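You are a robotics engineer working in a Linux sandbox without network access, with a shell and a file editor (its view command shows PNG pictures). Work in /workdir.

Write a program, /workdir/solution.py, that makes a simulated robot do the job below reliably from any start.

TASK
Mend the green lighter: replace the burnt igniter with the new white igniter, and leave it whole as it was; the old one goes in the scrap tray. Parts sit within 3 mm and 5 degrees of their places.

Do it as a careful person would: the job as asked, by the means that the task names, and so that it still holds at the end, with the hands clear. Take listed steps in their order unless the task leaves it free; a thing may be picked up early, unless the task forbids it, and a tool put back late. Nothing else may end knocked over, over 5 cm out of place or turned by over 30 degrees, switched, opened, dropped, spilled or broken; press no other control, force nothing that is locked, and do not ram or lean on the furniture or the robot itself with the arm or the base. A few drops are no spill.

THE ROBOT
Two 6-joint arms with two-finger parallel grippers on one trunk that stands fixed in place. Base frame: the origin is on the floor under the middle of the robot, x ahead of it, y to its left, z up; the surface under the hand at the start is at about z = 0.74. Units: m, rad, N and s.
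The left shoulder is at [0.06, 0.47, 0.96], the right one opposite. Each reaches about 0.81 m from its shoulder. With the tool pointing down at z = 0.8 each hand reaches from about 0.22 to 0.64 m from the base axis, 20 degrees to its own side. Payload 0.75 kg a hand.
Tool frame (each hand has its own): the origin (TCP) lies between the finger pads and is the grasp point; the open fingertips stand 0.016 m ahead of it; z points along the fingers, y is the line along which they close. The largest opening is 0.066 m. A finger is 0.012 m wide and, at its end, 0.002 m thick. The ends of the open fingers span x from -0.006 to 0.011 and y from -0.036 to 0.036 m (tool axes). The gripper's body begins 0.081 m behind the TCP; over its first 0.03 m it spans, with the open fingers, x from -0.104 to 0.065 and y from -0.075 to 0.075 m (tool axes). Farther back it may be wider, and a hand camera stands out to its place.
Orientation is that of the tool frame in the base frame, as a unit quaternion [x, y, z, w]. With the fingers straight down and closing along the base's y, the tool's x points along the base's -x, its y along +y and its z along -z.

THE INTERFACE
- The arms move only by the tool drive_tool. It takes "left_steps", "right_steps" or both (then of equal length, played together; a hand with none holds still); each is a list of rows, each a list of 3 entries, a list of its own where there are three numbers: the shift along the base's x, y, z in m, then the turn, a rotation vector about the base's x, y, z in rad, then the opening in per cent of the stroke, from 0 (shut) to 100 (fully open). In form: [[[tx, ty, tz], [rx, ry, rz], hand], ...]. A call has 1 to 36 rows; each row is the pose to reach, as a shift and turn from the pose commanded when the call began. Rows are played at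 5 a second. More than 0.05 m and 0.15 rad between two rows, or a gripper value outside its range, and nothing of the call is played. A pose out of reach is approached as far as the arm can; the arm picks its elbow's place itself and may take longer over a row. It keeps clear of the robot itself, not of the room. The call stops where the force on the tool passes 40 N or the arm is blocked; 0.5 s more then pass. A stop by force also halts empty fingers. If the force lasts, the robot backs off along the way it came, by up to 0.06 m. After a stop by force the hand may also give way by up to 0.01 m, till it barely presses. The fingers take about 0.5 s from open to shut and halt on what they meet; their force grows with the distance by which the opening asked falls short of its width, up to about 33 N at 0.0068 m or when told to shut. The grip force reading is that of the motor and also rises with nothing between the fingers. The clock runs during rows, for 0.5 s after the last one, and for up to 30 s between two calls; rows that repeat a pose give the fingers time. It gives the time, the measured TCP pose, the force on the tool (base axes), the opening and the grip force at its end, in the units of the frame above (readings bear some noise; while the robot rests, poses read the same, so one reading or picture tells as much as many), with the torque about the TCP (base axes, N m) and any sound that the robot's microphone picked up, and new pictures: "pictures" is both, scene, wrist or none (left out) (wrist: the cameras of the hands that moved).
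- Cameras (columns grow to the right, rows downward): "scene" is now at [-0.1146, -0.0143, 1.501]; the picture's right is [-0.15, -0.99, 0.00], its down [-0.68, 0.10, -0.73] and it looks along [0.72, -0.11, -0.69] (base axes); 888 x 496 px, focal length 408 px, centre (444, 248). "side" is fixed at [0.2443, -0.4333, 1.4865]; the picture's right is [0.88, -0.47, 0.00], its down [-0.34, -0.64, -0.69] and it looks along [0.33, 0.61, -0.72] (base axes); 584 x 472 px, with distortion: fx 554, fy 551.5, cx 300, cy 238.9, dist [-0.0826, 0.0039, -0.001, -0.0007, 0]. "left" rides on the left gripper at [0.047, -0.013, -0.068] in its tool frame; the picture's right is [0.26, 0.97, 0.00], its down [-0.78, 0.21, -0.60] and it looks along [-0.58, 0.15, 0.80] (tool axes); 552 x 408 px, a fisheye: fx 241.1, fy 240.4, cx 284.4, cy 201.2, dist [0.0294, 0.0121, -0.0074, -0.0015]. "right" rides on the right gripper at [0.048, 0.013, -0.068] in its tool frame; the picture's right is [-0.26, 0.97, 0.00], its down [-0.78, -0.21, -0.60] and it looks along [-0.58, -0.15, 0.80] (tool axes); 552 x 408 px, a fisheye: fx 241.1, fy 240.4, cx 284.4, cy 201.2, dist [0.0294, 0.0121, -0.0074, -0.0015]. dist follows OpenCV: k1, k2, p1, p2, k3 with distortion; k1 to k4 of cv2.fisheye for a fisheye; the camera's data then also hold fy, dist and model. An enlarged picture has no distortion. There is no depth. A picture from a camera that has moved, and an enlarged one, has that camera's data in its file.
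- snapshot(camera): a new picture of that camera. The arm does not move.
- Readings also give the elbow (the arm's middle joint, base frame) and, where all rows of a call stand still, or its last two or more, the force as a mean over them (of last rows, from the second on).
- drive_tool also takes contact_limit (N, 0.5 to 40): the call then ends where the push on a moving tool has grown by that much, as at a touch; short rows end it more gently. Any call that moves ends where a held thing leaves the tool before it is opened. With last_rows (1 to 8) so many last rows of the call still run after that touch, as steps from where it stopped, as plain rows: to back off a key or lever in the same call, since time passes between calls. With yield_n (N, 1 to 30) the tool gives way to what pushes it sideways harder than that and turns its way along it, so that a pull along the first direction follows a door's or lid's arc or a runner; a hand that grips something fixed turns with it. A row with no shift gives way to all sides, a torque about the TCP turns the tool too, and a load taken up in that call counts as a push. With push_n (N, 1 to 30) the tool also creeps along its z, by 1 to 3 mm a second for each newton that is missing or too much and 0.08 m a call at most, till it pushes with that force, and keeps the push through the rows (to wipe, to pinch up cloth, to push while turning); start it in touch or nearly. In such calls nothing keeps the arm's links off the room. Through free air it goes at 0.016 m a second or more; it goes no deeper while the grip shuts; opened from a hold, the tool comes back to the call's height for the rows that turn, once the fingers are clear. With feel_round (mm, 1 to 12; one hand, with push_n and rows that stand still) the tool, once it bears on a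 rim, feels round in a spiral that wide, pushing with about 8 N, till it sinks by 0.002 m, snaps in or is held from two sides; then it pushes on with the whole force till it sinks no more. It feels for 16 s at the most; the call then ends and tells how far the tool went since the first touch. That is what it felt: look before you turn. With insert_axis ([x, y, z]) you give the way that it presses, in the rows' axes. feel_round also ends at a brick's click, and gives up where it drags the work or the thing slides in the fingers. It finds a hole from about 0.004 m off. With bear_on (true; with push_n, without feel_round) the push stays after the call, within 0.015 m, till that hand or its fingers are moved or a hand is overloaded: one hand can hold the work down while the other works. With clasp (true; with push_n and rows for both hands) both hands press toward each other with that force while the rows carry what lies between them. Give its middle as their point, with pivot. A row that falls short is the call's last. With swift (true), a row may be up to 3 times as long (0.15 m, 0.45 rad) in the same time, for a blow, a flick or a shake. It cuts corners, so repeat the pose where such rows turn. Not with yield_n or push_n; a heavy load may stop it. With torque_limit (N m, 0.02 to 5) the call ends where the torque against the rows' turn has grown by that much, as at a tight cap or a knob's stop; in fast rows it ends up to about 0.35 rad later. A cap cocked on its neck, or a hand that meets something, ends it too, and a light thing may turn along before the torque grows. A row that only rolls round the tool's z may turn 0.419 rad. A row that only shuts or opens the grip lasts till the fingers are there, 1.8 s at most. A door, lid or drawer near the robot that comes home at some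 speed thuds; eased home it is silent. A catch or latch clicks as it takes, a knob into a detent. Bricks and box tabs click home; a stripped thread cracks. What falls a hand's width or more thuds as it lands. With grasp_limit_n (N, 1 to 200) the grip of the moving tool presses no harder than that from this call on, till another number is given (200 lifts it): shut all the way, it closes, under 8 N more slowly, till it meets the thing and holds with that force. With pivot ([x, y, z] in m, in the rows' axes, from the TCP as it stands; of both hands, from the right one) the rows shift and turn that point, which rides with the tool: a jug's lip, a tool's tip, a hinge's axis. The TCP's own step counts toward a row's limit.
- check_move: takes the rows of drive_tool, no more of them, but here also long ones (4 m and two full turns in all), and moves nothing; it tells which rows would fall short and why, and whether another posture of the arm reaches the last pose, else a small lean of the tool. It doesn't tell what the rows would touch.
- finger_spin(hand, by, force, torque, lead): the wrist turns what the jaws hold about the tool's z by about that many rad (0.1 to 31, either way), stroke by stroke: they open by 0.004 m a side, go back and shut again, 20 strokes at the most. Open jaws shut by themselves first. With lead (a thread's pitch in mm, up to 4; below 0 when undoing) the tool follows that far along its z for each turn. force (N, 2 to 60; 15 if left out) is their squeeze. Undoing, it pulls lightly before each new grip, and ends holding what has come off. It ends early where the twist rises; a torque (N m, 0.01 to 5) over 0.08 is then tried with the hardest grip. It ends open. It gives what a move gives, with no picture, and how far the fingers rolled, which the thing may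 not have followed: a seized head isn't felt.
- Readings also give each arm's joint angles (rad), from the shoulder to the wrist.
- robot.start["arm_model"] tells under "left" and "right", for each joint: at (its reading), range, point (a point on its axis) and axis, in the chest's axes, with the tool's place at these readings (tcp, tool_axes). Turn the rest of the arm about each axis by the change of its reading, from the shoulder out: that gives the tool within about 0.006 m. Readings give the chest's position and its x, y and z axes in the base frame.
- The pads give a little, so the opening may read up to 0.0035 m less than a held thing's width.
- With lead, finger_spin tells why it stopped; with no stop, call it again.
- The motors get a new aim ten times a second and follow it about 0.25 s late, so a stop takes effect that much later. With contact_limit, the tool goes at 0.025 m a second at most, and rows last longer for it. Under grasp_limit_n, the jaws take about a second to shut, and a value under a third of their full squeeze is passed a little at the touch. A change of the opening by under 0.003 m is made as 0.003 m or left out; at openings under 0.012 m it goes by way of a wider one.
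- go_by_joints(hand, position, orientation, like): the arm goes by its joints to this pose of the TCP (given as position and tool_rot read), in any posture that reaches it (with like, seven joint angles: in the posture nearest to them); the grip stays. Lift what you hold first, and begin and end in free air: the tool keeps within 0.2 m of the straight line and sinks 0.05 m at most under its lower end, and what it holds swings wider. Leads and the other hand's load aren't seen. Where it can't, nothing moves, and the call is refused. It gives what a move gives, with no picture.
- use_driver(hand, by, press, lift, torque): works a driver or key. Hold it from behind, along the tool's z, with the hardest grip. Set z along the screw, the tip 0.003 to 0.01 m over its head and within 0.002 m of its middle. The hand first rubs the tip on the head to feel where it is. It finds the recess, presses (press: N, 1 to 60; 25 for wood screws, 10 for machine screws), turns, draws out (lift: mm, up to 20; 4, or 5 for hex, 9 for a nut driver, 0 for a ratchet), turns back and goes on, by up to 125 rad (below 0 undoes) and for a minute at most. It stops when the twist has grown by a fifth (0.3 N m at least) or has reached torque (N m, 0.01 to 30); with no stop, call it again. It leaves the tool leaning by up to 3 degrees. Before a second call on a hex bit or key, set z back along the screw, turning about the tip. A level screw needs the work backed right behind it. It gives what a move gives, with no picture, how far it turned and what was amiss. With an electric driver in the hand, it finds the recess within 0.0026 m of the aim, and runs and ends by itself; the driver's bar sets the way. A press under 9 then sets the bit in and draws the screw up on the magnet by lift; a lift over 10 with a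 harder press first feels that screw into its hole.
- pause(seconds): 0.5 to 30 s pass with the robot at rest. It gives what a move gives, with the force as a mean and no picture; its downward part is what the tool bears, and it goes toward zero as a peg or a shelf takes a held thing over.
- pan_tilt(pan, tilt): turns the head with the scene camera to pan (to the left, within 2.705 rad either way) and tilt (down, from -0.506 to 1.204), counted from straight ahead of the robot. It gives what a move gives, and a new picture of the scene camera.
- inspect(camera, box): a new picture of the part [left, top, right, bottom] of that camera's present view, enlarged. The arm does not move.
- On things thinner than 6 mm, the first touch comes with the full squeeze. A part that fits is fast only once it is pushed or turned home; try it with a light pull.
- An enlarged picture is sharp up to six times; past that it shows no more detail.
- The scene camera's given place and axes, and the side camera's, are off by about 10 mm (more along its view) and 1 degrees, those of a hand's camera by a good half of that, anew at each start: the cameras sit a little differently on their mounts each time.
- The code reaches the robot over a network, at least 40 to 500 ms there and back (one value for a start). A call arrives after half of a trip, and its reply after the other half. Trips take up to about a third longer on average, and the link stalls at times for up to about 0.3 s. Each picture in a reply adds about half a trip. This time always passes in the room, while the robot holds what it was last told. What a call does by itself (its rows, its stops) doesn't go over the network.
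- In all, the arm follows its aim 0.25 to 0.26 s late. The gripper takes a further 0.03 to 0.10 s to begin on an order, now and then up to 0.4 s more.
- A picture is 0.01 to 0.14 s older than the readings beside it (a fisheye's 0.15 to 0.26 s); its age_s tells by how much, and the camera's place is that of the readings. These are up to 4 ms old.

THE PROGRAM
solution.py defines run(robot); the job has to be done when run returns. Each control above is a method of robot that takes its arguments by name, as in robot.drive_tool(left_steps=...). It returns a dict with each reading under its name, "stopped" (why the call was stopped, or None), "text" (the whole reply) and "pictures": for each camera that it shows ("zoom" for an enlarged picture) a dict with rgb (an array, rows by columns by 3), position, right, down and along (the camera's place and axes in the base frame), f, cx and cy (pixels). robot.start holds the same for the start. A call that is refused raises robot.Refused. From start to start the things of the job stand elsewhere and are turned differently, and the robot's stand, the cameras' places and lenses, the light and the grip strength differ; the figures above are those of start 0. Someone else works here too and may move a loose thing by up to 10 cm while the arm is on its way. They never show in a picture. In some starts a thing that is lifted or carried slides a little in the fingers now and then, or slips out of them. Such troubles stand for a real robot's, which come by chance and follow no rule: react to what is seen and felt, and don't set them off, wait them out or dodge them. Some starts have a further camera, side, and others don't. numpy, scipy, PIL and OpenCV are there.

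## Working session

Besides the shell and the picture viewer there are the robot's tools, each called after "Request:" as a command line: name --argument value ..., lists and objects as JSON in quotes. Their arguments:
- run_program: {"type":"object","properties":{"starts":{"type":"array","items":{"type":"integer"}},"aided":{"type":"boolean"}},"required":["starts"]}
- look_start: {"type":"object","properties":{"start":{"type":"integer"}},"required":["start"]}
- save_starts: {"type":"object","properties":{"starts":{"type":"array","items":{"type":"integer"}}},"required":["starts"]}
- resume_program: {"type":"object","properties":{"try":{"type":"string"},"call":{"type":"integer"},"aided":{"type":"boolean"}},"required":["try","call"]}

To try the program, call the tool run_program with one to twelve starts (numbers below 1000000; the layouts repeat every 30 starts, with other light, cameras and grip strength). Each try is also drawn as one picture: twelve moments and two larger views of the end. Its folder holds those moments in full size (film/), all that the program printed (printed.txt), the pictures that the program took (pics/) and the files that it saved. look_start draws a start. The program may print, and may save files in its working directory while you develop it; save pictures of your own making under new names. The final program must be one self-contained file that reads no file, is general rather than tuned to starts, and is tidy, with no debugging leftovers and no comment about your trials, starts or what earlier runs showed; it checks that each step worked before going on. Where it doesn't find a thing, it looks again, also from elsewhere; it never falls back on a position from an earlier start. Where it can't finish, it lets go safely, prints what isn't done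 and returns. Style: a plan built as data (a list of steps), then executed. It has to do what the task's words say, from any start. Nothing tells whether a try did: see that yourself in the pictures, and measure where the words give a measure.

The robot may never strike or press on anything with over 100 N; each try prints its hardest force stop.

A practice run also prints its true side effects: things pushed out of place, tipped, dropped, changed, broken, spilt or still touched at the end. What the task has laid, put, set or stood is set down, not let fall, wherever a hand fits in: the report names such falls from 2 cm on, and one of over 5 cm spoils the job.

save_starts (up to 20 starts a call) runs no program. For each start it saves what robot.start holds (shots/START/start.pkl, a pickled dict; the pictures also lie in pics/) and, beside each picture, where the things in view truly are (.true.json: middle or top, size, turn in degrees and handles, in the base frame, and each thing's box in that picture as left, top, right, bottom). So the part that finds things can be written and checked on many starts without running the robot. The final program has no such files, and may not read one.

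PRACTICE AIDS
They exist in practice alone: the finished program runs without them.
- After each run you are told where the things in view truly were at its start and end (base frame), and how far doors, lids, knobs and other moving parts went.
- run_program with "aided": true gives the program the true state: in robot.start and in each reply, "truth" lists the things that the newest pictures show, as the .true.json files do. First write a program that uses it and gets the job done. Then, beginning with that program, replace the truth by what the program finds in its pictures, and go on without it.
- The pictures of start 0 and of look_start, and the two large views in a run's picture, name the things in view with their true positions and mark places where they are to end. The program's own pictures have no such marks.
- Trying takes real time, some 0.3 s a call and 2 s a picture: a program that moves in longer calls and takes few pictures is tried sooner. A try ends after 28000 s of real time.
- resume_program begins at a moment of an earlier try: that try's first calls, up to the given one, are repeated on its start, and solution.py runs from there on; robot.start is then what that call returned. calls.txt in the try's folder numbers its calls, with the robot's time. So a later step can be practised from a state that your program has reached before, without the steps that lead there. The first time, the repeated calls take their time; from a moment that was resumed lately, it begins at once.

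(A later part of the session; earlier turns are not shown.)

View /workdir/runs/056_start7/film.png

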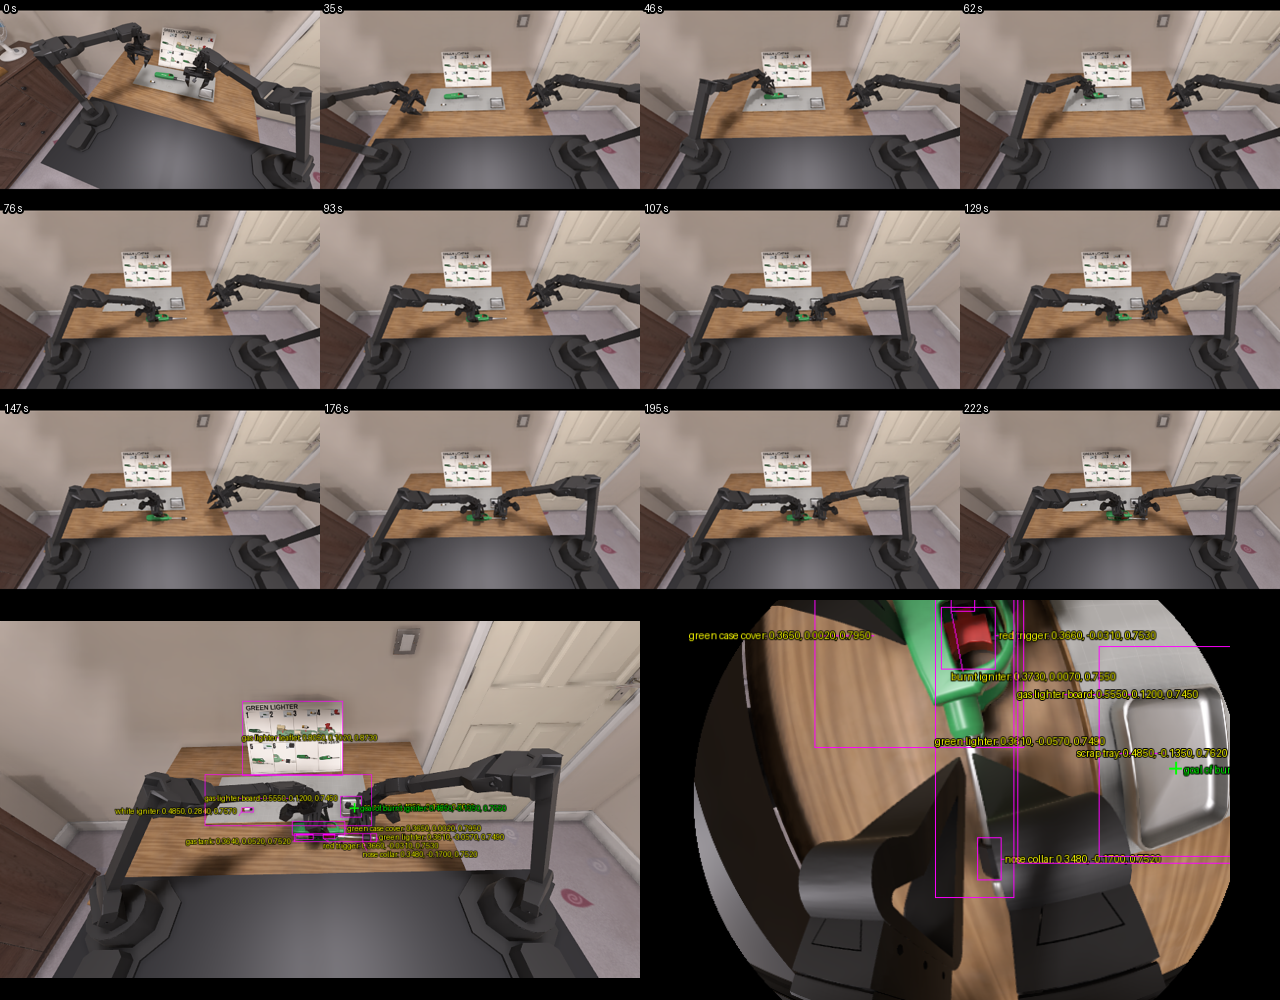

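```bash
cd /workdir; awk '/=== 7/{p=1} /=== 8/{if(p){exit}} p' runs/054_start9/log.txt | cut -c1-230 | grep -v "board r"
```

```text
=== 7 fit the new igniter (call 196)
  #197 t235 R n12 tip[335.2 -294.7 912.7] F[8 3 -2] w21.6  e[-20 2 16 32 -7 -57] miss [5.2 5.3 12.7 0.8 -1.5 0.1] 
  #198 t237 L n8 tip[483.4 334.0 835.6] F[-11 1 1] w66.0  e[-6 11 -13 12 5 -12] miss [-3.4 1.8 -12.7 -0.1 1.2 0.2] 
    seek new igniter 0.49 [491.0 288.5 751.0][0.0 0.0 -7.8]
    fit[87] #199 L new igniter r4 NO 0.57 n55 chi1 d[0.0 -0.0 0.0 -0.0 0.0 0.0] tipd[0.0 0.0 0.0] 
    fit[88] #199 L new igniter r11 NO 0.57 n55 chi0 d[0.0 -0.0 0.0 -0.0 0.0 0.0] tipd[0.0 0.0 0.0] 
    fit[89] #199 L new igniter r24 NO 0.57 n55 chi0 d[0.0 -0.0 0.0 -0.0 0.0 0.0] tipd[0.0 0.0 0.0] 
  #200 t242 L n5 tip[468.3 358.0 923.0] F[2 0 -6] w66.0  e[-6 -26 -5 19 0 -19] miss [1.4 0.8 4.7 0.3 -0.5 0.0] 
    seek new igniter 0.58 [490.6 288.4 751.0][0.0 0.0 -2.6]
    fit[91] #201 L new igniter r4 NO 0.65 n63 chi0 d[-0.0 0.0 0.0 -0.0 -0.0 0.0] tipd[0.0 0.0 0.0] 
    fit[92] #201 L new igniter r11 ok 0.65 n63 chi0 d[-0.4 -0.5 0.0 0.0 0.0 -1.5] tipd[0.0 0.0 -0.0] [490.2 287.9 751.0][0.0 -0.0 -4.1]
  #202 t247 L n8 tip[484.8 288.2 804.2] F[-9 3 2] w22.0  e[-4 14 -21 23 1 -26] miss [-5.4 0.3 -4.9 0.2 0.8 0.1] 
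    fit[93] #203 L new igniter r4 ok 1.00 n81 chi1 d[-0.4 0.2 -0.1 0.0 0.0 4.0] tipd[0.1 -0.1 0.1] [489.9 288.1 751.0][0.0 -0.0 -0.1]
  #204 t248 L n2 tip[490.0 288.0 785.2] F[3 0 3] w22.0  e[-7 15 -8 29 4 -27] miss [0.4 -0.6 0.2 0.3 -0.2 0.0] 
    fit[95] #205 L new igniter r4 ok 1.00 n97 chi0 d[-0.1 0.1 0.2 -0.0 0.0 0.0] tipd[-0.1 0.1 -0.2] [489.5 288.7 751.0][0.0 0.0 -0.1]
  #206 t250 L n2 tip[489.6 287.5 771.9] F[3 0 4] w22.0  e[-11 16 -10 27 9 -27] miss [0.0 -1.2 -0.2 0.0 -0.3 -0.2] 
  #207 t251 L n2 tip[488.9 288.3 762.4] F[-9 2 4] w22.0  e[-10 13 -17 25 -1 -31] miss [-0.6 -0.4 -0.6 -0.2 0.4 0.1] 
  #208 t252 L n2 tip[490.5 288.1 759.1] F[2 0 3] w22.0  e[-7 14 -7 27 6 -33] miss [0.9 -0.6 0.1 0.1 -0.2 0.1] 
    fit[97] #209 L new igniter r4 ok 0.99 n96 chi0 d[-0.3 0.3 -0.3 0.0 0.0 0.2] tipd[0.1 -0.2 0.3] [489.3 288.8 751.0][0.0 0.0 0.1]
  #210 t254 L n5 tip[490.4 286.9 759.4] F[-3 0 4] w10.8  e[-7 14 -8 20 7 -24]
    fit[99] #211 L new igniter(held) r4 ok 1.00 n68 chi1 d[1.0 -0.2 0.1 0.1 0.3 0.1] tipd[0.0 0.0 0.0] [490.4 288.5 751.1][0.1 0.3 0.3]
  #212 t255 L n2 tip[490.8 287.2 763.8] F[4 -1 -6] w10.8  e[-7 -28 -8 25 9 -26] miss [0.4 0.4 0.5 0.1 -0.1 -0.1] touch
  #213 t256 L n2 tip[490.5 287.6 771.5] F[3 -1 -7] w10.8  e[-7 -28 -9 26 9 -28] miss [0.1 0.7 0.2 0.2 -0.0 -0.0] touch
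  #214 t257 L n2 tip[490.8 286.2 794.9] F[-2 0 -5] w10.8  e[-7 -27 -17 20 6 -21] miss [0.4 -0.6 1.6 -0.1 -0.2 -0.3] 
  #215 t260 L n12 tip[365.2 57.3 840.6] F[-7 7 0] w10.8  e[-4 8 -9 29 -6 -25] miss [0.4 1.0 -1.8 0.6 0.3 -0.3] 
    seek lighter 0.87 [362.4 -46.7 740.0][0.0 0.0 -3.8]
    fit[102] #216 L lighter r4 ok 0.99 n117 chi1 d[0.3 2.5 0.9 -0.0 -0.0 -0.3] tipd[-0.1 -0.4 -0.8] [362.5 -44.5 740.0][0.0 0.0 -4.1]
  #217 t262 L n4 tip[372.4 17.8 791.3] F[-6 9 3] w10.8  e[-6 3 -3 44 -20 -48] miss [-0.7 0.8 -2.0 0.6 0.4 0.3] 
    fit[103] #218 L new igniter(held) r4 NO 0.68 n46 chi0 d[0.0 -0.0 -0.0 -0.0 -0.0 -0.0] tipd[0.0 0.0 0.0] 
    fit[104] #218 L new igniter(held) r11 ok 0.69 n47 chi0 d[0.1 0.1 0.2 0.5 -0.1 0.2] tipd[0.0 0.0 0.0] [372.6 19.6 783.2][1.1 0.4 -3.6]
    fit[105] #218 L lighter r4 ok 0.99 n104 chi1 d[0.9 -0.3 -0.8 -0.0 0.1 0.2] tipd[0.0 -0.1 0.8] [363.5 -44.9 740.0][-0.0 0.0 -3.9]
  #219 t263 L n2 tip[375.6 15.9 774.1] F[3 -2 4] w10.8  e[-11 7 8 54 -14 -54] miss [1.8 -0.5 2.0 -0.0 -0.5 0.0] 
    fit[107] #220 L new igniter(held) r4 ok 0.72 n48 chi0 d[0.1 0.3 0.5 1.0 -0.2 -0.2] tipd[0.0 0.0 0.0] [375.9 17.8 766.5][1.0 -0.7 -4.0]
    fit[108] #220 L lighter r4 ok 0.99 n107 chi0 d[-0.0 0.3 0.1 -0.0 0.0 -0.1] tipd[-0.0 -0.0 -0.1] [363.5 -44.7 740.0][-0.0 0.0 -3.9]
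  #221 t264 L n2 tip[374.6 16.8 763.5] F[2 -1 3] w10.8  e[-11 10 0 53 -5 -54] miss [0.9 0.2 0.9 -0.1 -0.5 0.2] 
  #222 t265 L n2 tip[373.6 17.4 766.9] F[-2 1 -5] w10.8  e[-8 -36 -9 40 -7 -40] miss [-0.1 0.8 -0.7 -0.1 0.2 -0.0] 
  #223 t266 L n2 tip[374.3 16.9 762.2] F[-6 7 4] w10.8  e[-5 8 -9 40 -8 -44] miss [0.5 0.3 -0.4 -0.0 0.0 0.4] 
  #224 t267 L n2 tip[373.1 15.7 758.6] F[-6 8 6] w10.8  e[-5 15 -9 42 -14 -44] miss [-0.6 -0.9 3.4 -0.3 0.0 -0.2] touch
    fit[110] #225 L new igniter(held) r4 ok 0.80 n51 chi0 d[0.0 0.3 -0.9 2.7 -0.3 -0.4] tipd[0.0 0.0 0.0] [373.4 17.6 750.1][2.4 -0.2 -4.4]
    fit[111] #225 L lighter r4 ok 0.98 n98 chi0 d[-0.3 -0.7 -0.2 0.0 0.0 0.0] tipd[0.0 0.0 0.2] [363.2 -45.4 740.0][-0.0 0.0 -3.9]
   SEAT [-0.3 -0.3 1.4] [-0.4 -0.0 1.2][2.4 -0.1 -0.5]
   TRUTH white ign [366 15 756] y-95 t2 | red trigg [363 -233 747] y-90 t0 | green cas [364 205 746] y-91 t0 | nose coll [340 -165 752] y174 t90 | scrap tra [485 -135 762] y-90 t0 | green lig [356 -48 749] y-94 t0 | gas tank [357 
  #226 t270 L n5 tip[373.2 15.6 758.7] F[0 0 0] w21.6  e[-5 14 -9 43 -14 -44]
  #227 t271 L n3 tip[374.8 13.8 773.4] F[3 -4 -5] w21.6  e[-5 -33 -7 41 -2 -40] miss [1.6 -1.8 2.7 -0.4 -0.4 0.0] touch
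  #228 t272 L n2 tip[373.6 14.6 794.0] F[0 0 -5] w21.6  e[-5 -34 -7 37 -2 -35] miss [0.3 -1.0 1.0 -0.4 -0.2 -0.1] 
    fit[113] #229 L lighter r4 ok 0.99 n136 chi1 d[-1.2 1.1 -0.1 0.1 0.1 0.0] tipd[0.0 -0.2 0.0] [362.1 -44.6 740.0][-0.0 0.0 -3.9]
    fit[114] #229 L new igniter r4 NO 0.59 n57 chi0 d[0.0 -0.0 0.0 -0.0 -0.0 -0.0] tipd[0.0 0.0 0.0] 
    fit[115] #229 L new igniter r11 NO 0.58 n56 chi0 d[0.0 -0.0 0.0 -0.0 -0.0 -0.0] tipd[0.0 0.0 0.0] 
    fit[116] #229 L new igniter r24 NO 0.58 n56 chi0 d[0.0 -0.0 0.0 -0.0 -0.0 -0.0] tipd[0.0 0.0 0.0] 
   TRUTH white ign [367 15 755] y-95 t0 | red trigg [363 -233 747] y-90 t0 | green cas [364 205 746] y-91 t0 | nose coll [340 -165 752] y174 t90 | scrap tra [485 -135 762] y-90 t0 | green lig [356 -48 749] y-94 t0 | gas tank [357 
   off [1.1 -0.7 0.0][0.0 -0.0 -0.0]
!!! TROUBLE the new igniter doesn't lie in its seat
=== 7 fit the new igniter (call 229)
  #230 t274 L n4 tip[367.3 52.2 845.7] F[8 -8 -4] w66.0  e[-12 -33 11 40 -7 -36] miss [0.8 -2.4 3.2 -0.3 -0.3 -0.3] 
    seek lighter 0.94 [364.1 -44.6 740.0][0.0 0.0 -3.8]
    fit[118] #231 L lighter r4 ok 0.99 n183 chi1 d[-1.0 -1.0 0.8 -0.0 0.0 -0.3] tipd[0.2 0.4 -0.7] [363.3 -45.1 740.0][0.0 0.0 -4.1]
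  #232 t276 L n4 tip[372.5 19.4 803.9] F[-9 9 1] w22.4  e[-5 6 -5 39 -10 -40] miss [-1.5 1.5 -3.2 0.2 0.6 0.0] 
    fit[119] #233 L lighter r4 ok 0.99 n139 chi1 d[0.8 -0.9 -0.0 0.0 0.0 0.1] tipd[-0.2 0.1 0.0] [364.0 -45.9 740.0][0.0 0.0 -4.0]
  #234 t277 L n2 tip[374.3 17.2 783.3] F[-5 6 4] w22.4  e[-5 7 -5 43 -14 -41] miss [0.3 0.2 0.3 0.1 -0.1 -0.1] 
    fit[121] #235 L lighter r4 ok 0.99 n139 chi0 d[-0.3 0.1 -0.2 0.0 0.0 -0.0] tipd[-0.0 -0.1 0.2] [363.0 -45.9 740.0][0.0 0.0 -4.0]
  #236 t278 L n2 tip[373.3 17.1 770.9] F[2 -1 3] w22.4  e[-5 9 5 39 -16 -38] miss [-0.5 0.0 0.9 -0.1 0.1 -0.0] 
  #237 t279 L n2 tip[372.9 17.1 761.1] F[2 -2 4] w22.4  e[-6 8 4 36 -15 -35] miss [-0.9 0.0 0.0 -0.1 0.1 -0.1] 
  #238 t280 L n2 tip[374.4 18.0 756.8] F[-4 7 3] w22.4  e[-6 9 -7 45 -12 -48] miss [0.6 0.9 -0.3 0.3 -0.2 0.2] 
    fit[123] #239 L lighter r4 ok 0.99 n120 chi0 d[-0.1 0.6 -0.2 0.0 0.0 -0.0] tipd[0.0 -0.1 0.2] [363.1 -45.5 740.0][0.0 0.0 -4.0]
  #240 t282 L n5 tip[373.9 17.2 756.9] F[-2 3 3] w10.8  e[-6 8 -6 38 -13 -41]
    fit[125] #241 L new igniter(held) r4 ok 0.75 n47 chi1 d[0.4 -1.0 1.2 0.3 0.0 0.2] tipd[0.0 0.0 0.0] [374.0 16.6 750.3][0.3 0.1 -3.8]
  #242 t283 L n2 tip[374.6 16.5 761.3] F[1 -2 -6] w10.8  e[-6 -36 -5 30 -7 -29] miss [0.6 -0.7 0.3 -0.2 -0.2 -0.1] touch
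  #243 t284 L n2 tip[374.1 16.8 768.3] F[1 0 -6] w10.8  e[-6 -38 -4 31 -9 -31] miss [0.1 -0.4 -0.7 -0.1 -0.0 -0.1] touch
  #244 t285 L n2 tip[374.3 16.6 791.2] F[-1 0 -6] w10.8  e[-6 -38 -2 31 -11 -30] miss [0.3 -0.6 -0.4 -0.1 0.0 -0.2] 
  #245 t286 L n4 tip[370.0 53.7 844.9] F[8 -9 -4] w10.8  e[-9 -34 10 39 -10 -34] miss [2.4 -0.0 2.4 -0.1 -0.5 -0.0] 
    seek lighter 0.89 [363.3 -43.6 740.0][0.0 0.0 -3.8]
    fit[128] #246 L lighter r4 ok 0.99 n126 chi1 d[0.3 -2.1 0.6 -0.0 -0.0 -0.5] tipd[-0.1 0.6 -0.5] [363.5 -45.0 740.0][0.0 0.0 -4.2]
  #247 t289 L n4 tip[371.4 20.9 788.1] F[-6 8 3] w10.8  e[-5 10 -16 39 -7 -45] miss [-2.8 2.3 -3.5 0.2 0.5 0.5] 
    fit[129] #248 L new igniter(held) r4 ok 0.74 n46 chi0 d[0.1 -0.1 -0.3 -0.5 0.1 -0.1] tipd[0.0 0.0 0.0] [371.6 20.1 781.2][-0.2 0.5 -3.8]
    fit[130] #248 L lighter r4 ok 0.99 n108 chi1 d[0.3 -1.1 -0.2 -0.0 0.0 0.1] tipd[-0.0 0.1 0.2] [363.7 -46.0 740.0][-0.0 0.0 -4.1]
  #249 t290 L n2 tip[374.2 18.2 770.2] F[-6 8 3] w10.8  e[-3 6 -6 39 -20 -41] miss [-0.1 0.5 -0.7 0.2 0.3 -0.3] 
    fit[132] #250 L new igniter(held) r4 ok 0.80 n49 chi0 d[0.1 0.2 0.7 0.2 -0.1 0.1] tipd[0.0 0.0 0.0] [374.5 17.6 764.0][0.4 0.2 -4.3]
    fit[133] #250 L lighter r4 ok 0.99 n104 chi0 d[0.3 0.2 -0.2 -0.0 0.0 0.1] tipd[-0.0 -0.1 0.2] [364.1 -45.9 740.0][-0.0 0.0 -4.0]
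  #251 t291 L n2 tip[374.8 17.2 761.7] F[0 -1 3] w10.8  e[-4 8 3 44 -12 -41] miss [0.6 -0.6 0.5 0.0 -0.4 -0.3] 
  #252 t292 L n2 tip[374.4 16.5 767.2] F[6 -8 -7] w10.8  e[-9 -34 0 37 -3 -35] miss [0.2 -1.2 1.0 -0.4 0.0 0.4] 
  #253 t293 L n2 tip[374.5 18.1 760.3] F[-7 7 4] w10.8  e[-8 6 -8 38 -13 -37] miss [0.3 0.4 -0.9 0.1 -0.1 -0.3] 
  #254 t294 L n2 tip[375.3 16.7 756.8] F[-6 8 7] w10.8  e[-3 12 -5 43 -16 -46] miss [1.1 -1.0 3.1 -0.2 -0.0 0.2] touch
    fit[135] #255 L new igniter(held) r4 NO 0.69 n42 chi0 d[-0.0 0.0 -0.0 0.0 -0.0 0.0] tipd[0.0 0.0 0.0] 
    fit[136] #255 L new igniter(held) r11 ok 0.81 n48 chi1 d[-0.2 1.0 -1.3 7.4 -0.3 -1.0] tipd[0.0 0.0 0.0] [375.4 17.0 749.3][7.2 -0.1 -4.8]
    fit[137] #255 L lighter r4 ok 0.97 n94 chi0 d[0.3 -0.5 -0.1 0.0 0.0 -0.2] tipd[-0.0 -0.0 0.1] [364.1 -46.4 740.0][-0.0 0.0 -4.2]
   SEAT [0.4 -0.4 1.0] [0.4 0.5 0.5][7.2 0.1 -0.6]
   TRUTH white ign [369 13 755] y-94 t2 | red trigg [363 -233 747] y-90 t0 | green cas [364 205 746] y-91 t0 | nose coll [340 -165 752] y174 t90 | scrap tra [485 -135 762] y-90 t0 | green lig [358 -50 749] y-94 t0 | gas tank [359 
  #256 t297 L n5 tip[376.0 16.9 756.8] F[-2 3 0] w22.0  e[-4 11 -4 51 -17 -50]
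  #257 t298 L n2 tip[376.9 15.9 769.9] F[3 -4 -6] w22.0  e[-4 -34 -4 35 -3 -30] miss [0.9 -1.0 1.1 -0.3 -0.3 0.0] touch
  #258 t299 L n2 tip[375.1 15.7 794.1] F[1 0 -6] w22.0  e[-6 -33 -11 34 -3 -32] miss [-0.8 -1.2 1.1 -0.2 -0.1 -0.0] 
    fit[139] #259 L lighter r4 ok 0.99 n137 chi2 d[0.4 -0.6 0.8 -0.0 0.0 -0.0] tipd[-0.1 0.3 -0.8] [364.6 -46.8 740.0][-0.0 0.0 -4.3]
    fit[140] #259 L new igniter r4 NO 0.45 n44 chi0 d[-0.0 -0.0 0.0 -0.0 0.0 0.0] tipd[0.0 0.0 0.0] 
    fit[141] #259 L new igniter r11 ok 0.63 n61 chi0 d[0.5 -0.2 0.0 -0.0 -0.0 -2.9] tipd[-0.0 0.0 -0.0] [375.7 16.3 749.0][0.0 0.0 -7.2]
   TRUTH white ign [369 13 755] y-94 t0 | red trigg [363 -233 747] y-90 t0 | green cas [364 205 746] y-91 t0 | nose coll [340 -165 752] y174 t90 | scrap tra [485 -135 762] y-90 t0 | green lig [358 -50 749] y-94 t0 | gas tank [360 
   off [0.2 0.2 0.0][0.0 -0.0 -2.9]
```

```bash
cd /workdir; cat dev/ov.py; cat dev/seat.sh; ls runs | tail -30
```

```text
"""python3 dev/ov.py run cols scale fit-idx...   (overlay of logged fits -> /tmp/m.png)"""
import sys,glob,json,pickle
for f in sorted(glob.glob('/workdir/src/[a-f]_*.py')): exec(open(f).read())
np.set_printoptions(precision=4, suppress=True, linewidth=170)
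def load(run):
    dd=glob.glob('/workdir/runs/%s*'%run)[0]; L=pickle.load(open(dd+'/looks.pkl','rb')); J=[(f,json.load(open(f))) for f in sorted(glob.glob(dd+'/pics/*[t].json'))]; k=0
    for l in L:
        for j in range(k,len(J)):
            if J[j][0].endswith(l['hand']+'.json') and np.allclose(J[j][1]['position'],l['position'],atol=1e-6): l['file']=J[j][0].replace('.json','.png'); l['data']=J[j][1]; k=j; break
    return L
def pic(l):
    p=Picture(dict(l['data'],rgb=cv2.imread(l['file'])[:,:,::-1])); p.pose=Pose(*l['cam']); p.clear=np.unpackbits(l['clear'])[:p.clear.size].reshape(p.clear.shape); return p
def shape(l): return [Edges(*e) for e in l['shape']]
def draw(p,sets,s=2,crop=True):
    im=cv2.resize(p.rgb.astype(np.uint8),None,fx=s,fy=s,interpolation=cv2.INTER_CUBIC); U=[]
    for shape,pose in sets:
        for e in shape:
            X,sl,off,f=p.measure(e,pose,2); U+=list(p.project(X))
            for u,o,ff in zip(p.project(X),off,f): cv2.circle(im,tuple(np.round(((u+0.5)*s-0.5)*8).astype(int).tolist()),8,(255,255,0) if ff and abs(o)<1 else (255,0,255),-1,cv2.LINE_AA,3)
    if crop and U:
        a=(np.maximum(np.min(U,0)-40,0)*s).astype(int); b=((np.max(U,0)+40)*s).astype(int); im=im[a[1]:b[1],a[0]:b[0]]
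    return np.ascontiguousarray(im)
def top(p,pose,x0,x1,y0,y1,z,res):
    X,Y=np.meshgrid(np.arange(x1,x0,-res),np.arange(y1,y0,-res),indexing='ij')
    uv=p.project(pose(np.stack([X,Y,np.full_like(X,z,dtype=float)],-1)*MM)).astype(np.float32)
    im=cv2.remap(p.rgb,uv[...,0],uv[...,1],cv2.INTER_CUBIC).clip(0,255).astype(np.uint8)
    for y in range(int(np.ceil(y0/10))*10,int(y1)+1,10): c=int((y1-y)/res); cv2.line(im,(c,0),(c,10),(255,255,0),1); cv2.putText(im,str(y),(c+2,22),0,0.4,(255,255,0),1)
    for x in range(int(np.ceil(x0/5))*5,int(x1)+1,5): r=int((x1-x)/res); cv2.line(im,(0,r),(10,r),(255,255,0),1); cv2.putText(im,str(x),(12,r+4),0,0.4,(255,255,0),1)
    return im
def sheet(ims,cols,out='/tmp/m.png'):
    h=max(i.shape[0] for i in ims); w=max(i.shape[1] for i in ims); ims=[np.pad(i,((0,h-i.shape[0]),(0,w-i.shape[1]),(0,0))) for i in ims]
    while len(ims)%cols: ims.append(ims[0]*0)
    cv2.imwrite(out,np.vstack([np.hstack(ims[i:i+cols]) for i in range(0,len(ims),cols)])[:,:,::-1])
if __name__=='__main__' and len(sys.argv)>4:
    L=load(sys.argv[1]); ims=[]
    for i in sys.argv[4:]:
        l=L[int(i.rstrip('f'))]; im=draw(pic(l),[(shape(l),Pose(*l['pose']))],float(sys.argv[3]),not i.endswith('f')); cv2.putText(im,i,(4,14),0,0.5,(0,255,255),1); ims.append(im)
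    sheet(ims,int(sys.argv[2]))
#!/bin/bash
# prints the last free landing before each seat check, and the check
for r in "$@"; do echo "-- $r"; awk '/^===/{print} /miss/{a=b;b=c;c=$0} /SEAT/{match(b,/miss.*/); x=substr(b,RSTART); match(c,/F\[[^]]*\]/); f=substr(c,RSTART,RLENGTH); match(c,/miss.*/); y=substr(c,RSTART); print "  ",x,"|",f,y,"|",$0} /off|TROUBLE/&&!/===/{print}' runs/$r/log.txt | sed -n '/=== 7/,/=== 10/p' | cut -c1-220; done
042_start0
043_start0
043_start1
044_start0
044_start1
045_start2
045_start3
045_start4
045_start5
046_start3
047_start3
048_start3
049_start3
050_start3
051_start3
052_start3
053_start3
053_start5
053_start6
053_start7
053_start8
053_start9
054_start3
054_start5
054_start6
054_start7
054_start8
054_start9
055_start3
056_start7
```

```bash
cd /workdir; python3 dev/ov.py 054_start9 4 3 87 92 93 110 114 136 141 135; awk '/=== 8/{p=1;n++} n==2{exit} p' runs/054_start9/log.txt | cut -c1-230 | grep -v "board r" | grep -E "SEAT|TRUTH|fit\[" | head -50
```

```text
    fit[143] #262 R trigger r4 ok 0.80 n122 chi5 d[-0.5 -0.5 3.4 0.0 0.2 -0.1] tipd[0.5 0.9 -3.4] [368.8 -252.5 734.1][0.0 0.0 -0.1]
    fit[144] #264 R trigger r4 ok 0.98 n149 chi1 d[0.7 1.2 -0.2 0.0 -0.0 1.1] tipd[-0.2 -0.2 0.2] [369.3 -251.6 734.1][0.0 -0.0 1.0]
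    fit[146] #266 R trigger r4 ok 1.00 n152 chi1 d[-0.0 -0.1 -0.8 0.0 -0.0 -0.4] tipd[-0.1 0.0 0.8] [369.3 -253.5 734.1][0.0 -0.0 0.5]
    fit[148] #270 R trigger r4 ok 1.00 n152 chi4 d[-0.4 -0.5 -1.2 0.0 -0.0 -0.2] tipd[-0.1 0.1 1.2] [368.6 -254.3 734.1][0.0 -0.0 0.4]
    fit[150] #272 R trigger(held) r4 ok 1.00 n115 chi4 d[2.1 -0.2 -0.5 0.6 0.5 -0.3] tipd[0.0 0.0 0.0] [370.8 -254.3 733.6][0.6 0.5 0.1]
    fit[153] #277 R lighter r4 ok 1.00 n126 chi0 d[-0.3 -1.5 -0.1 -0.0 0.0 -0.3] tipd[-0.0 0.3 0.1] [364.8 -44.3 740.0][0.0 -0.0 -4.1]
    fit[154] #279 R trigger(held) r4 ok 1.00 n116 chi1 d[0.2 0.1 -0.0 0.7 -0.4 0.0] tipd[0.0 0.0 0.0] [364.5 -45.9 779.6][0.1 -0.3 -4.0]
    fit[155] #279 R lighter r4 ok 1.00 n116 chi1 d[-0.2 -0.7 -0.9 -0.1 0.1 0.0] tipd[-0.0 0.3 0.9] [364.6 -44.6 740.0][-0.0 -0.0 -4.1]
    fit[157] #281 R trigger(held) r4 ok 0.99 n115 chi0 d[0.1 0.1 0.2 0.2 -0.2 -0.0] tipd[0.0 0.0 0.0] [364.0 -45.1 754.9][0.0 -0.3 -4.2]
    fit[158] #281 R lighter r4 ok 0.98 n108 chi0 d[0.1 -0.1 -0.0 -0.0 0.0 -0.0] tipd[0.0 0.0 0.1] [364.7 -44.6 740.0][-0.0 -0.0 -4.1]
    fit[160] #286 R trigger(held) r4 ok 1.00 n116 chi0 d[0.2 -0.0 -0.2 -0.1 -0.5 0.1] tipd[0.0 0.0 0.0] [367.0 -43.3 741.7][0.3 -1.0 -4.0]
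    fit[161] #286 R lighter r4 ok 0.99 n106 chi1 d[1.7 0.2 -0.2 0.0 -0.0 0.1] tipd[-0.1 -0.0 0.2] [366.1 -44.4 740.0][-0.0 -0.0 -4.0]
   SEAT [0.3 1.1 1.9] [0.6 1.2 1.7][0.3 -0.9 0.0]
   TRUTH white ign [370 14 755] y-94 t0 | red trigg [364 -24 754] y-94 t1 | green cas [364 205 746] y-91 t0 | nose coll [340 -165 752] y176 t90 | scrap tra [485 -135 762] y-90 t0 | green lig [359 -49 749] y-94 t0 | gas tank [361 5
    fit[163] #291 R trigger(held) r4 ok 0.98 n114 chi0 d[0.2 0.2 -0.0 0.5 -0.4 -0.0] tipd[0.0 0.0 0.0] [365.2 -43.5 780.1][0.5 -0.5 -4.0]
    fit[164] #291 R lighter r4 ok 0.99 n114 chi0 d[-0.2 -0.1 0.2 0.0 -0.0 0.2] tipd[-0.0 -0.1 -0.2] [365.4 -44.7 740.0][-0.0 -0.0 -3.8]
    fit[166] #293 R trigger(held) r4 ok 1.00 n116 chi0 d[0.0 -0.1 0.1 -0.1 -0.0 0.1] tipd[0.0 0.0 0.0] [365.4 -45.7 754.8][-0.2 0.1 -3.8]
    fit[167] #293 R lighter r4 ok 0.99 n107 chi1 d[0.1 -0.4 -0.4 -0.0 0.0 -0.1] tipd[0.0 0.1 0.4] [366.3 -44.8 740.0][-0.0 -0.0 -4.0]
    fit[169] #296 R trigger(held) r4 ok 1.00 n116 chi0 d[0.1 -0.1 -0.0 -0.4 -0.3 0.1] tipd[0.0 0.0 0.0] [367.9 -43.3 742.3][-0.2 -0.5 -3.8]
    fit[170] #296 R lighter r4 ok 0.99 n106 chi0 d[0.8 0.4 -0.1 0.0 -0.0 0.1] tipd[-0.0 -0.0 0.1] [367.0 -44.4 740.0][-0.0 -0.0 -3.9]
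   SEAT [0.6 1.2 2.3] [0.8 1.1 2.4][-0.2 -0.5 0.1]
   TRUTH white ign [371 14 755] y-94 t0 | red trigg [365 -24 754] y-94 t2 | green cas [364 205 746] y-91 t0 | nose coll [341 -164 752] y176 t90 | scrap tra [485 -135 762] y-90 t0 | green lig [360 -50 749] y-94 t0 | gas tank [362 5
    fit[172] #301 R trigger(held) r4 ok 0.94 n109 chi0 d[0.0 0.1 -0.0 0.3 -0.3 -0.1] tipd[0.0 0.0 0.0] [366.9 -42.9 780.2][0.3 -0.5 -3.8]
    fit[173] #301 R lighter r4 ok 0.99 n114 chi1 d[1.2 0.4 0.2 0.1 -0.1 0.0] tipd[-0.1 -0.2 -0.2] [367.8 -44.3 740.0][0.0 -0.0 -3.9]
    fit[175] #303 R trigger(held) r4 ok 1.00 n116 chi0 d[0.1 -0.0 0.1 -0.0 -0.1 0.0] tipd[0.0 0.0 0.0] [367.8 -44.3 756.7][0.2 -0.3 -4.0]
    fit[176] #303 R lighter r4 ok 0.99 n107 chi0 d[0.2 -0.2 0.0 -0.0 0.0 -0.1] tipd[-0.0 0.0 -0.0] [368.4 -44.4 740.0][-0.0 -0.0 -3.9]
    fit[178] #306 R trigger(held) r4 ok 1.00 n116 chi0 d[-0.0 -0.1 0.1 -0.4 -0.0 0.1] tipd[0.0 0.0 0.0] [369.8 -43.4 742.2][0.2 -0.6 -3.9]
    fit[179] #306 R lighter r4 ok 0.99 n106 chi0 d[0.7 0.2 -0.1 0.0 -0.0 0.1] tipd[-0.0 -0.0 0.1] [368.9 -44.2 740.0][0.0 -0.0 -3.8]
   SEAT [0.6 0.7 2.5] [0.8 0.8 2.3][0.3 -0.6 -0.1]
   TRUTH white ign [373 14 755] y-94 t0 | red trigg [367 -24 754] y-94 t2 | green cas [364 205 746] y-91 t0 | nose coll [344 -164 752] y176 t90 | scrap tra [485 -135 762] y-90 t0 | green lig [363 -49 749] y-94 t0 | gas tank [364 6
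    fit[181] #311 R trigger(held) r4 ok 0.95 n110 chi0 d[0.0 0.1 -0.2 0.1 -0.2 -0.1] tipd[0.0 0.0 0.0] [369.1 -43.0 779.0][0.4 -0.1 -3.8]
    fit[182] #311 R lighter r4 ok 0.99 n111 chi2 d[1.5 0.8 0.3 0.1 -0.1 0.1] tipd[-0.2 -0.3 -0.4] [370.1 -43.8 740.0][0.0 -0.0 -3.8]
    fit[184] #313 R trigger(held) r4 ok 1.00 n116 chi0 d[0.0 0.0 0.3 0.0 0.1 0.0] tipd[0.0 0.0 0.0] [370.7 -44.5 754.2][-0.1 0.4 -4.0]
    fit[185] #313 R lighter r4 ok 0.99 n109 chi0 d[0.2 -0.4 -0.3 -0.0 0.0 -0.1] tipd[0.0 0.1 0.3] [371.0 -43.9 739.9][-0.0 -0.0 -3.9]
    fit[187] #322 R trigger(held) r4 ok 1.00 n116 chi0 d[-0.0 -0.1 -0.1 -0.3 0.0 0.0] tipd[0.0 0.0 0.0] [371.4 -43.1 742.5][0.1 -0.2 -3.7]
    fit[188] #322 R lighter r4 ok 0.99 n106 chi0 d[-0.3 -0.3 0.0 -0.0 -0.0 -0.4] tipd[0.0 0.0 -0.0] [370.5 -44.3 739.9][-0.0 -0.0 -4.2]
   SEAT [0.5 1.3 2.5] [0.8 1.3 2.5][0.1 -0.2 0.5]
   TRUTH white ign [375 14 755] y-94 t0 | red trigg [369 -24 754] y-94 t2 | green cas [364 205 746] y-91 t0 | nose coll [345 -164 752] y176 t90 | scrap tra [485 -135 762] y-90 t0 | green lig [364 -49 749] y-94 t0 | gas tank [366 6
    fit[190] #327 R trigger(held) r4 ok 0.95 n110 chi0 d[0.0 0.2 -0.2 0.4 -0.1 -0.1] tipd[0.0 0.0 0.0] [369.6 -43.8 779.2][0.2 0.2 -4.4]
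    fit[191] #327 R lighter r4 ok 0.99 n112 chi0 d[-0.1 0.4 -0.0 -0.0 0.0 0.2] tipd[0.0 -0.0 0.0] [370.2 -43.9 739.9][-0.0 -0.0 -4.0]
    fit[193] #329 R trigger(held) r4 ok 0.99 n115 chi0 d[0.0 -0.0 0.1 -0.0 -0.0 0.1] tipd[0.0 0.0 0.0] [369.8 -46.1 753.5][-0.4 0.1 -3.9]
    fit[194] #329 R lighter r4 ok 0.99 n103 chi0 d[0.2 -0.5 -0.0 0.0 0.0 -0.0] tipd[-0.0 0.0 0.0] [370.9 -44.2 739.9][-0.0 -0.0 -4.0]
    fit[196] #336 R trigger(held) r4 ok 1.00 n116 chi0 d[-0.2 -0.2 0.1 -0.5 0.2 -0.0] tipd[0.0 0.0 0.0] [371.5 -42.7 742.3][-0.1 0.0 -4.0]
    fit[197] #336 R lighter r4 ok 0.99 n106 chi0 d[0.2 0.3 -0.2 -0.0 0.0 -0.1] tipd[-0.0 0.0 0.2] [371.0 -43.9 739.9][-0.0 -0.0 -4.1]
   SEAT [0.3 1.3 2.5] [0.4 1.2 2.6][-0.2 0.1 0.2]
   TRUTH white ign [375 15 755] y-94 t0 | red trigg [369 -23 754] y-94 t2 | green cas [364 205 746] y-91 t0 | nose coll [345 -164 752] y176 t90 | scrap tra [485 -135 762] y-90 t0 | green lig [364 -49 749] y-94 t0 | gas tank [366 6
   TRUTH white ign [376 15 755] y-94 t0 | red trigg [370 -22 791] y-94 t2 | green cas [364 205 746] y-91 t0 | nose coll [346 -164 752] y176 t90 | scrap tra [485 -135 762] y-90 t0 | green lig [365 -48 749] y-94 t0 | gas tank [366 6
```

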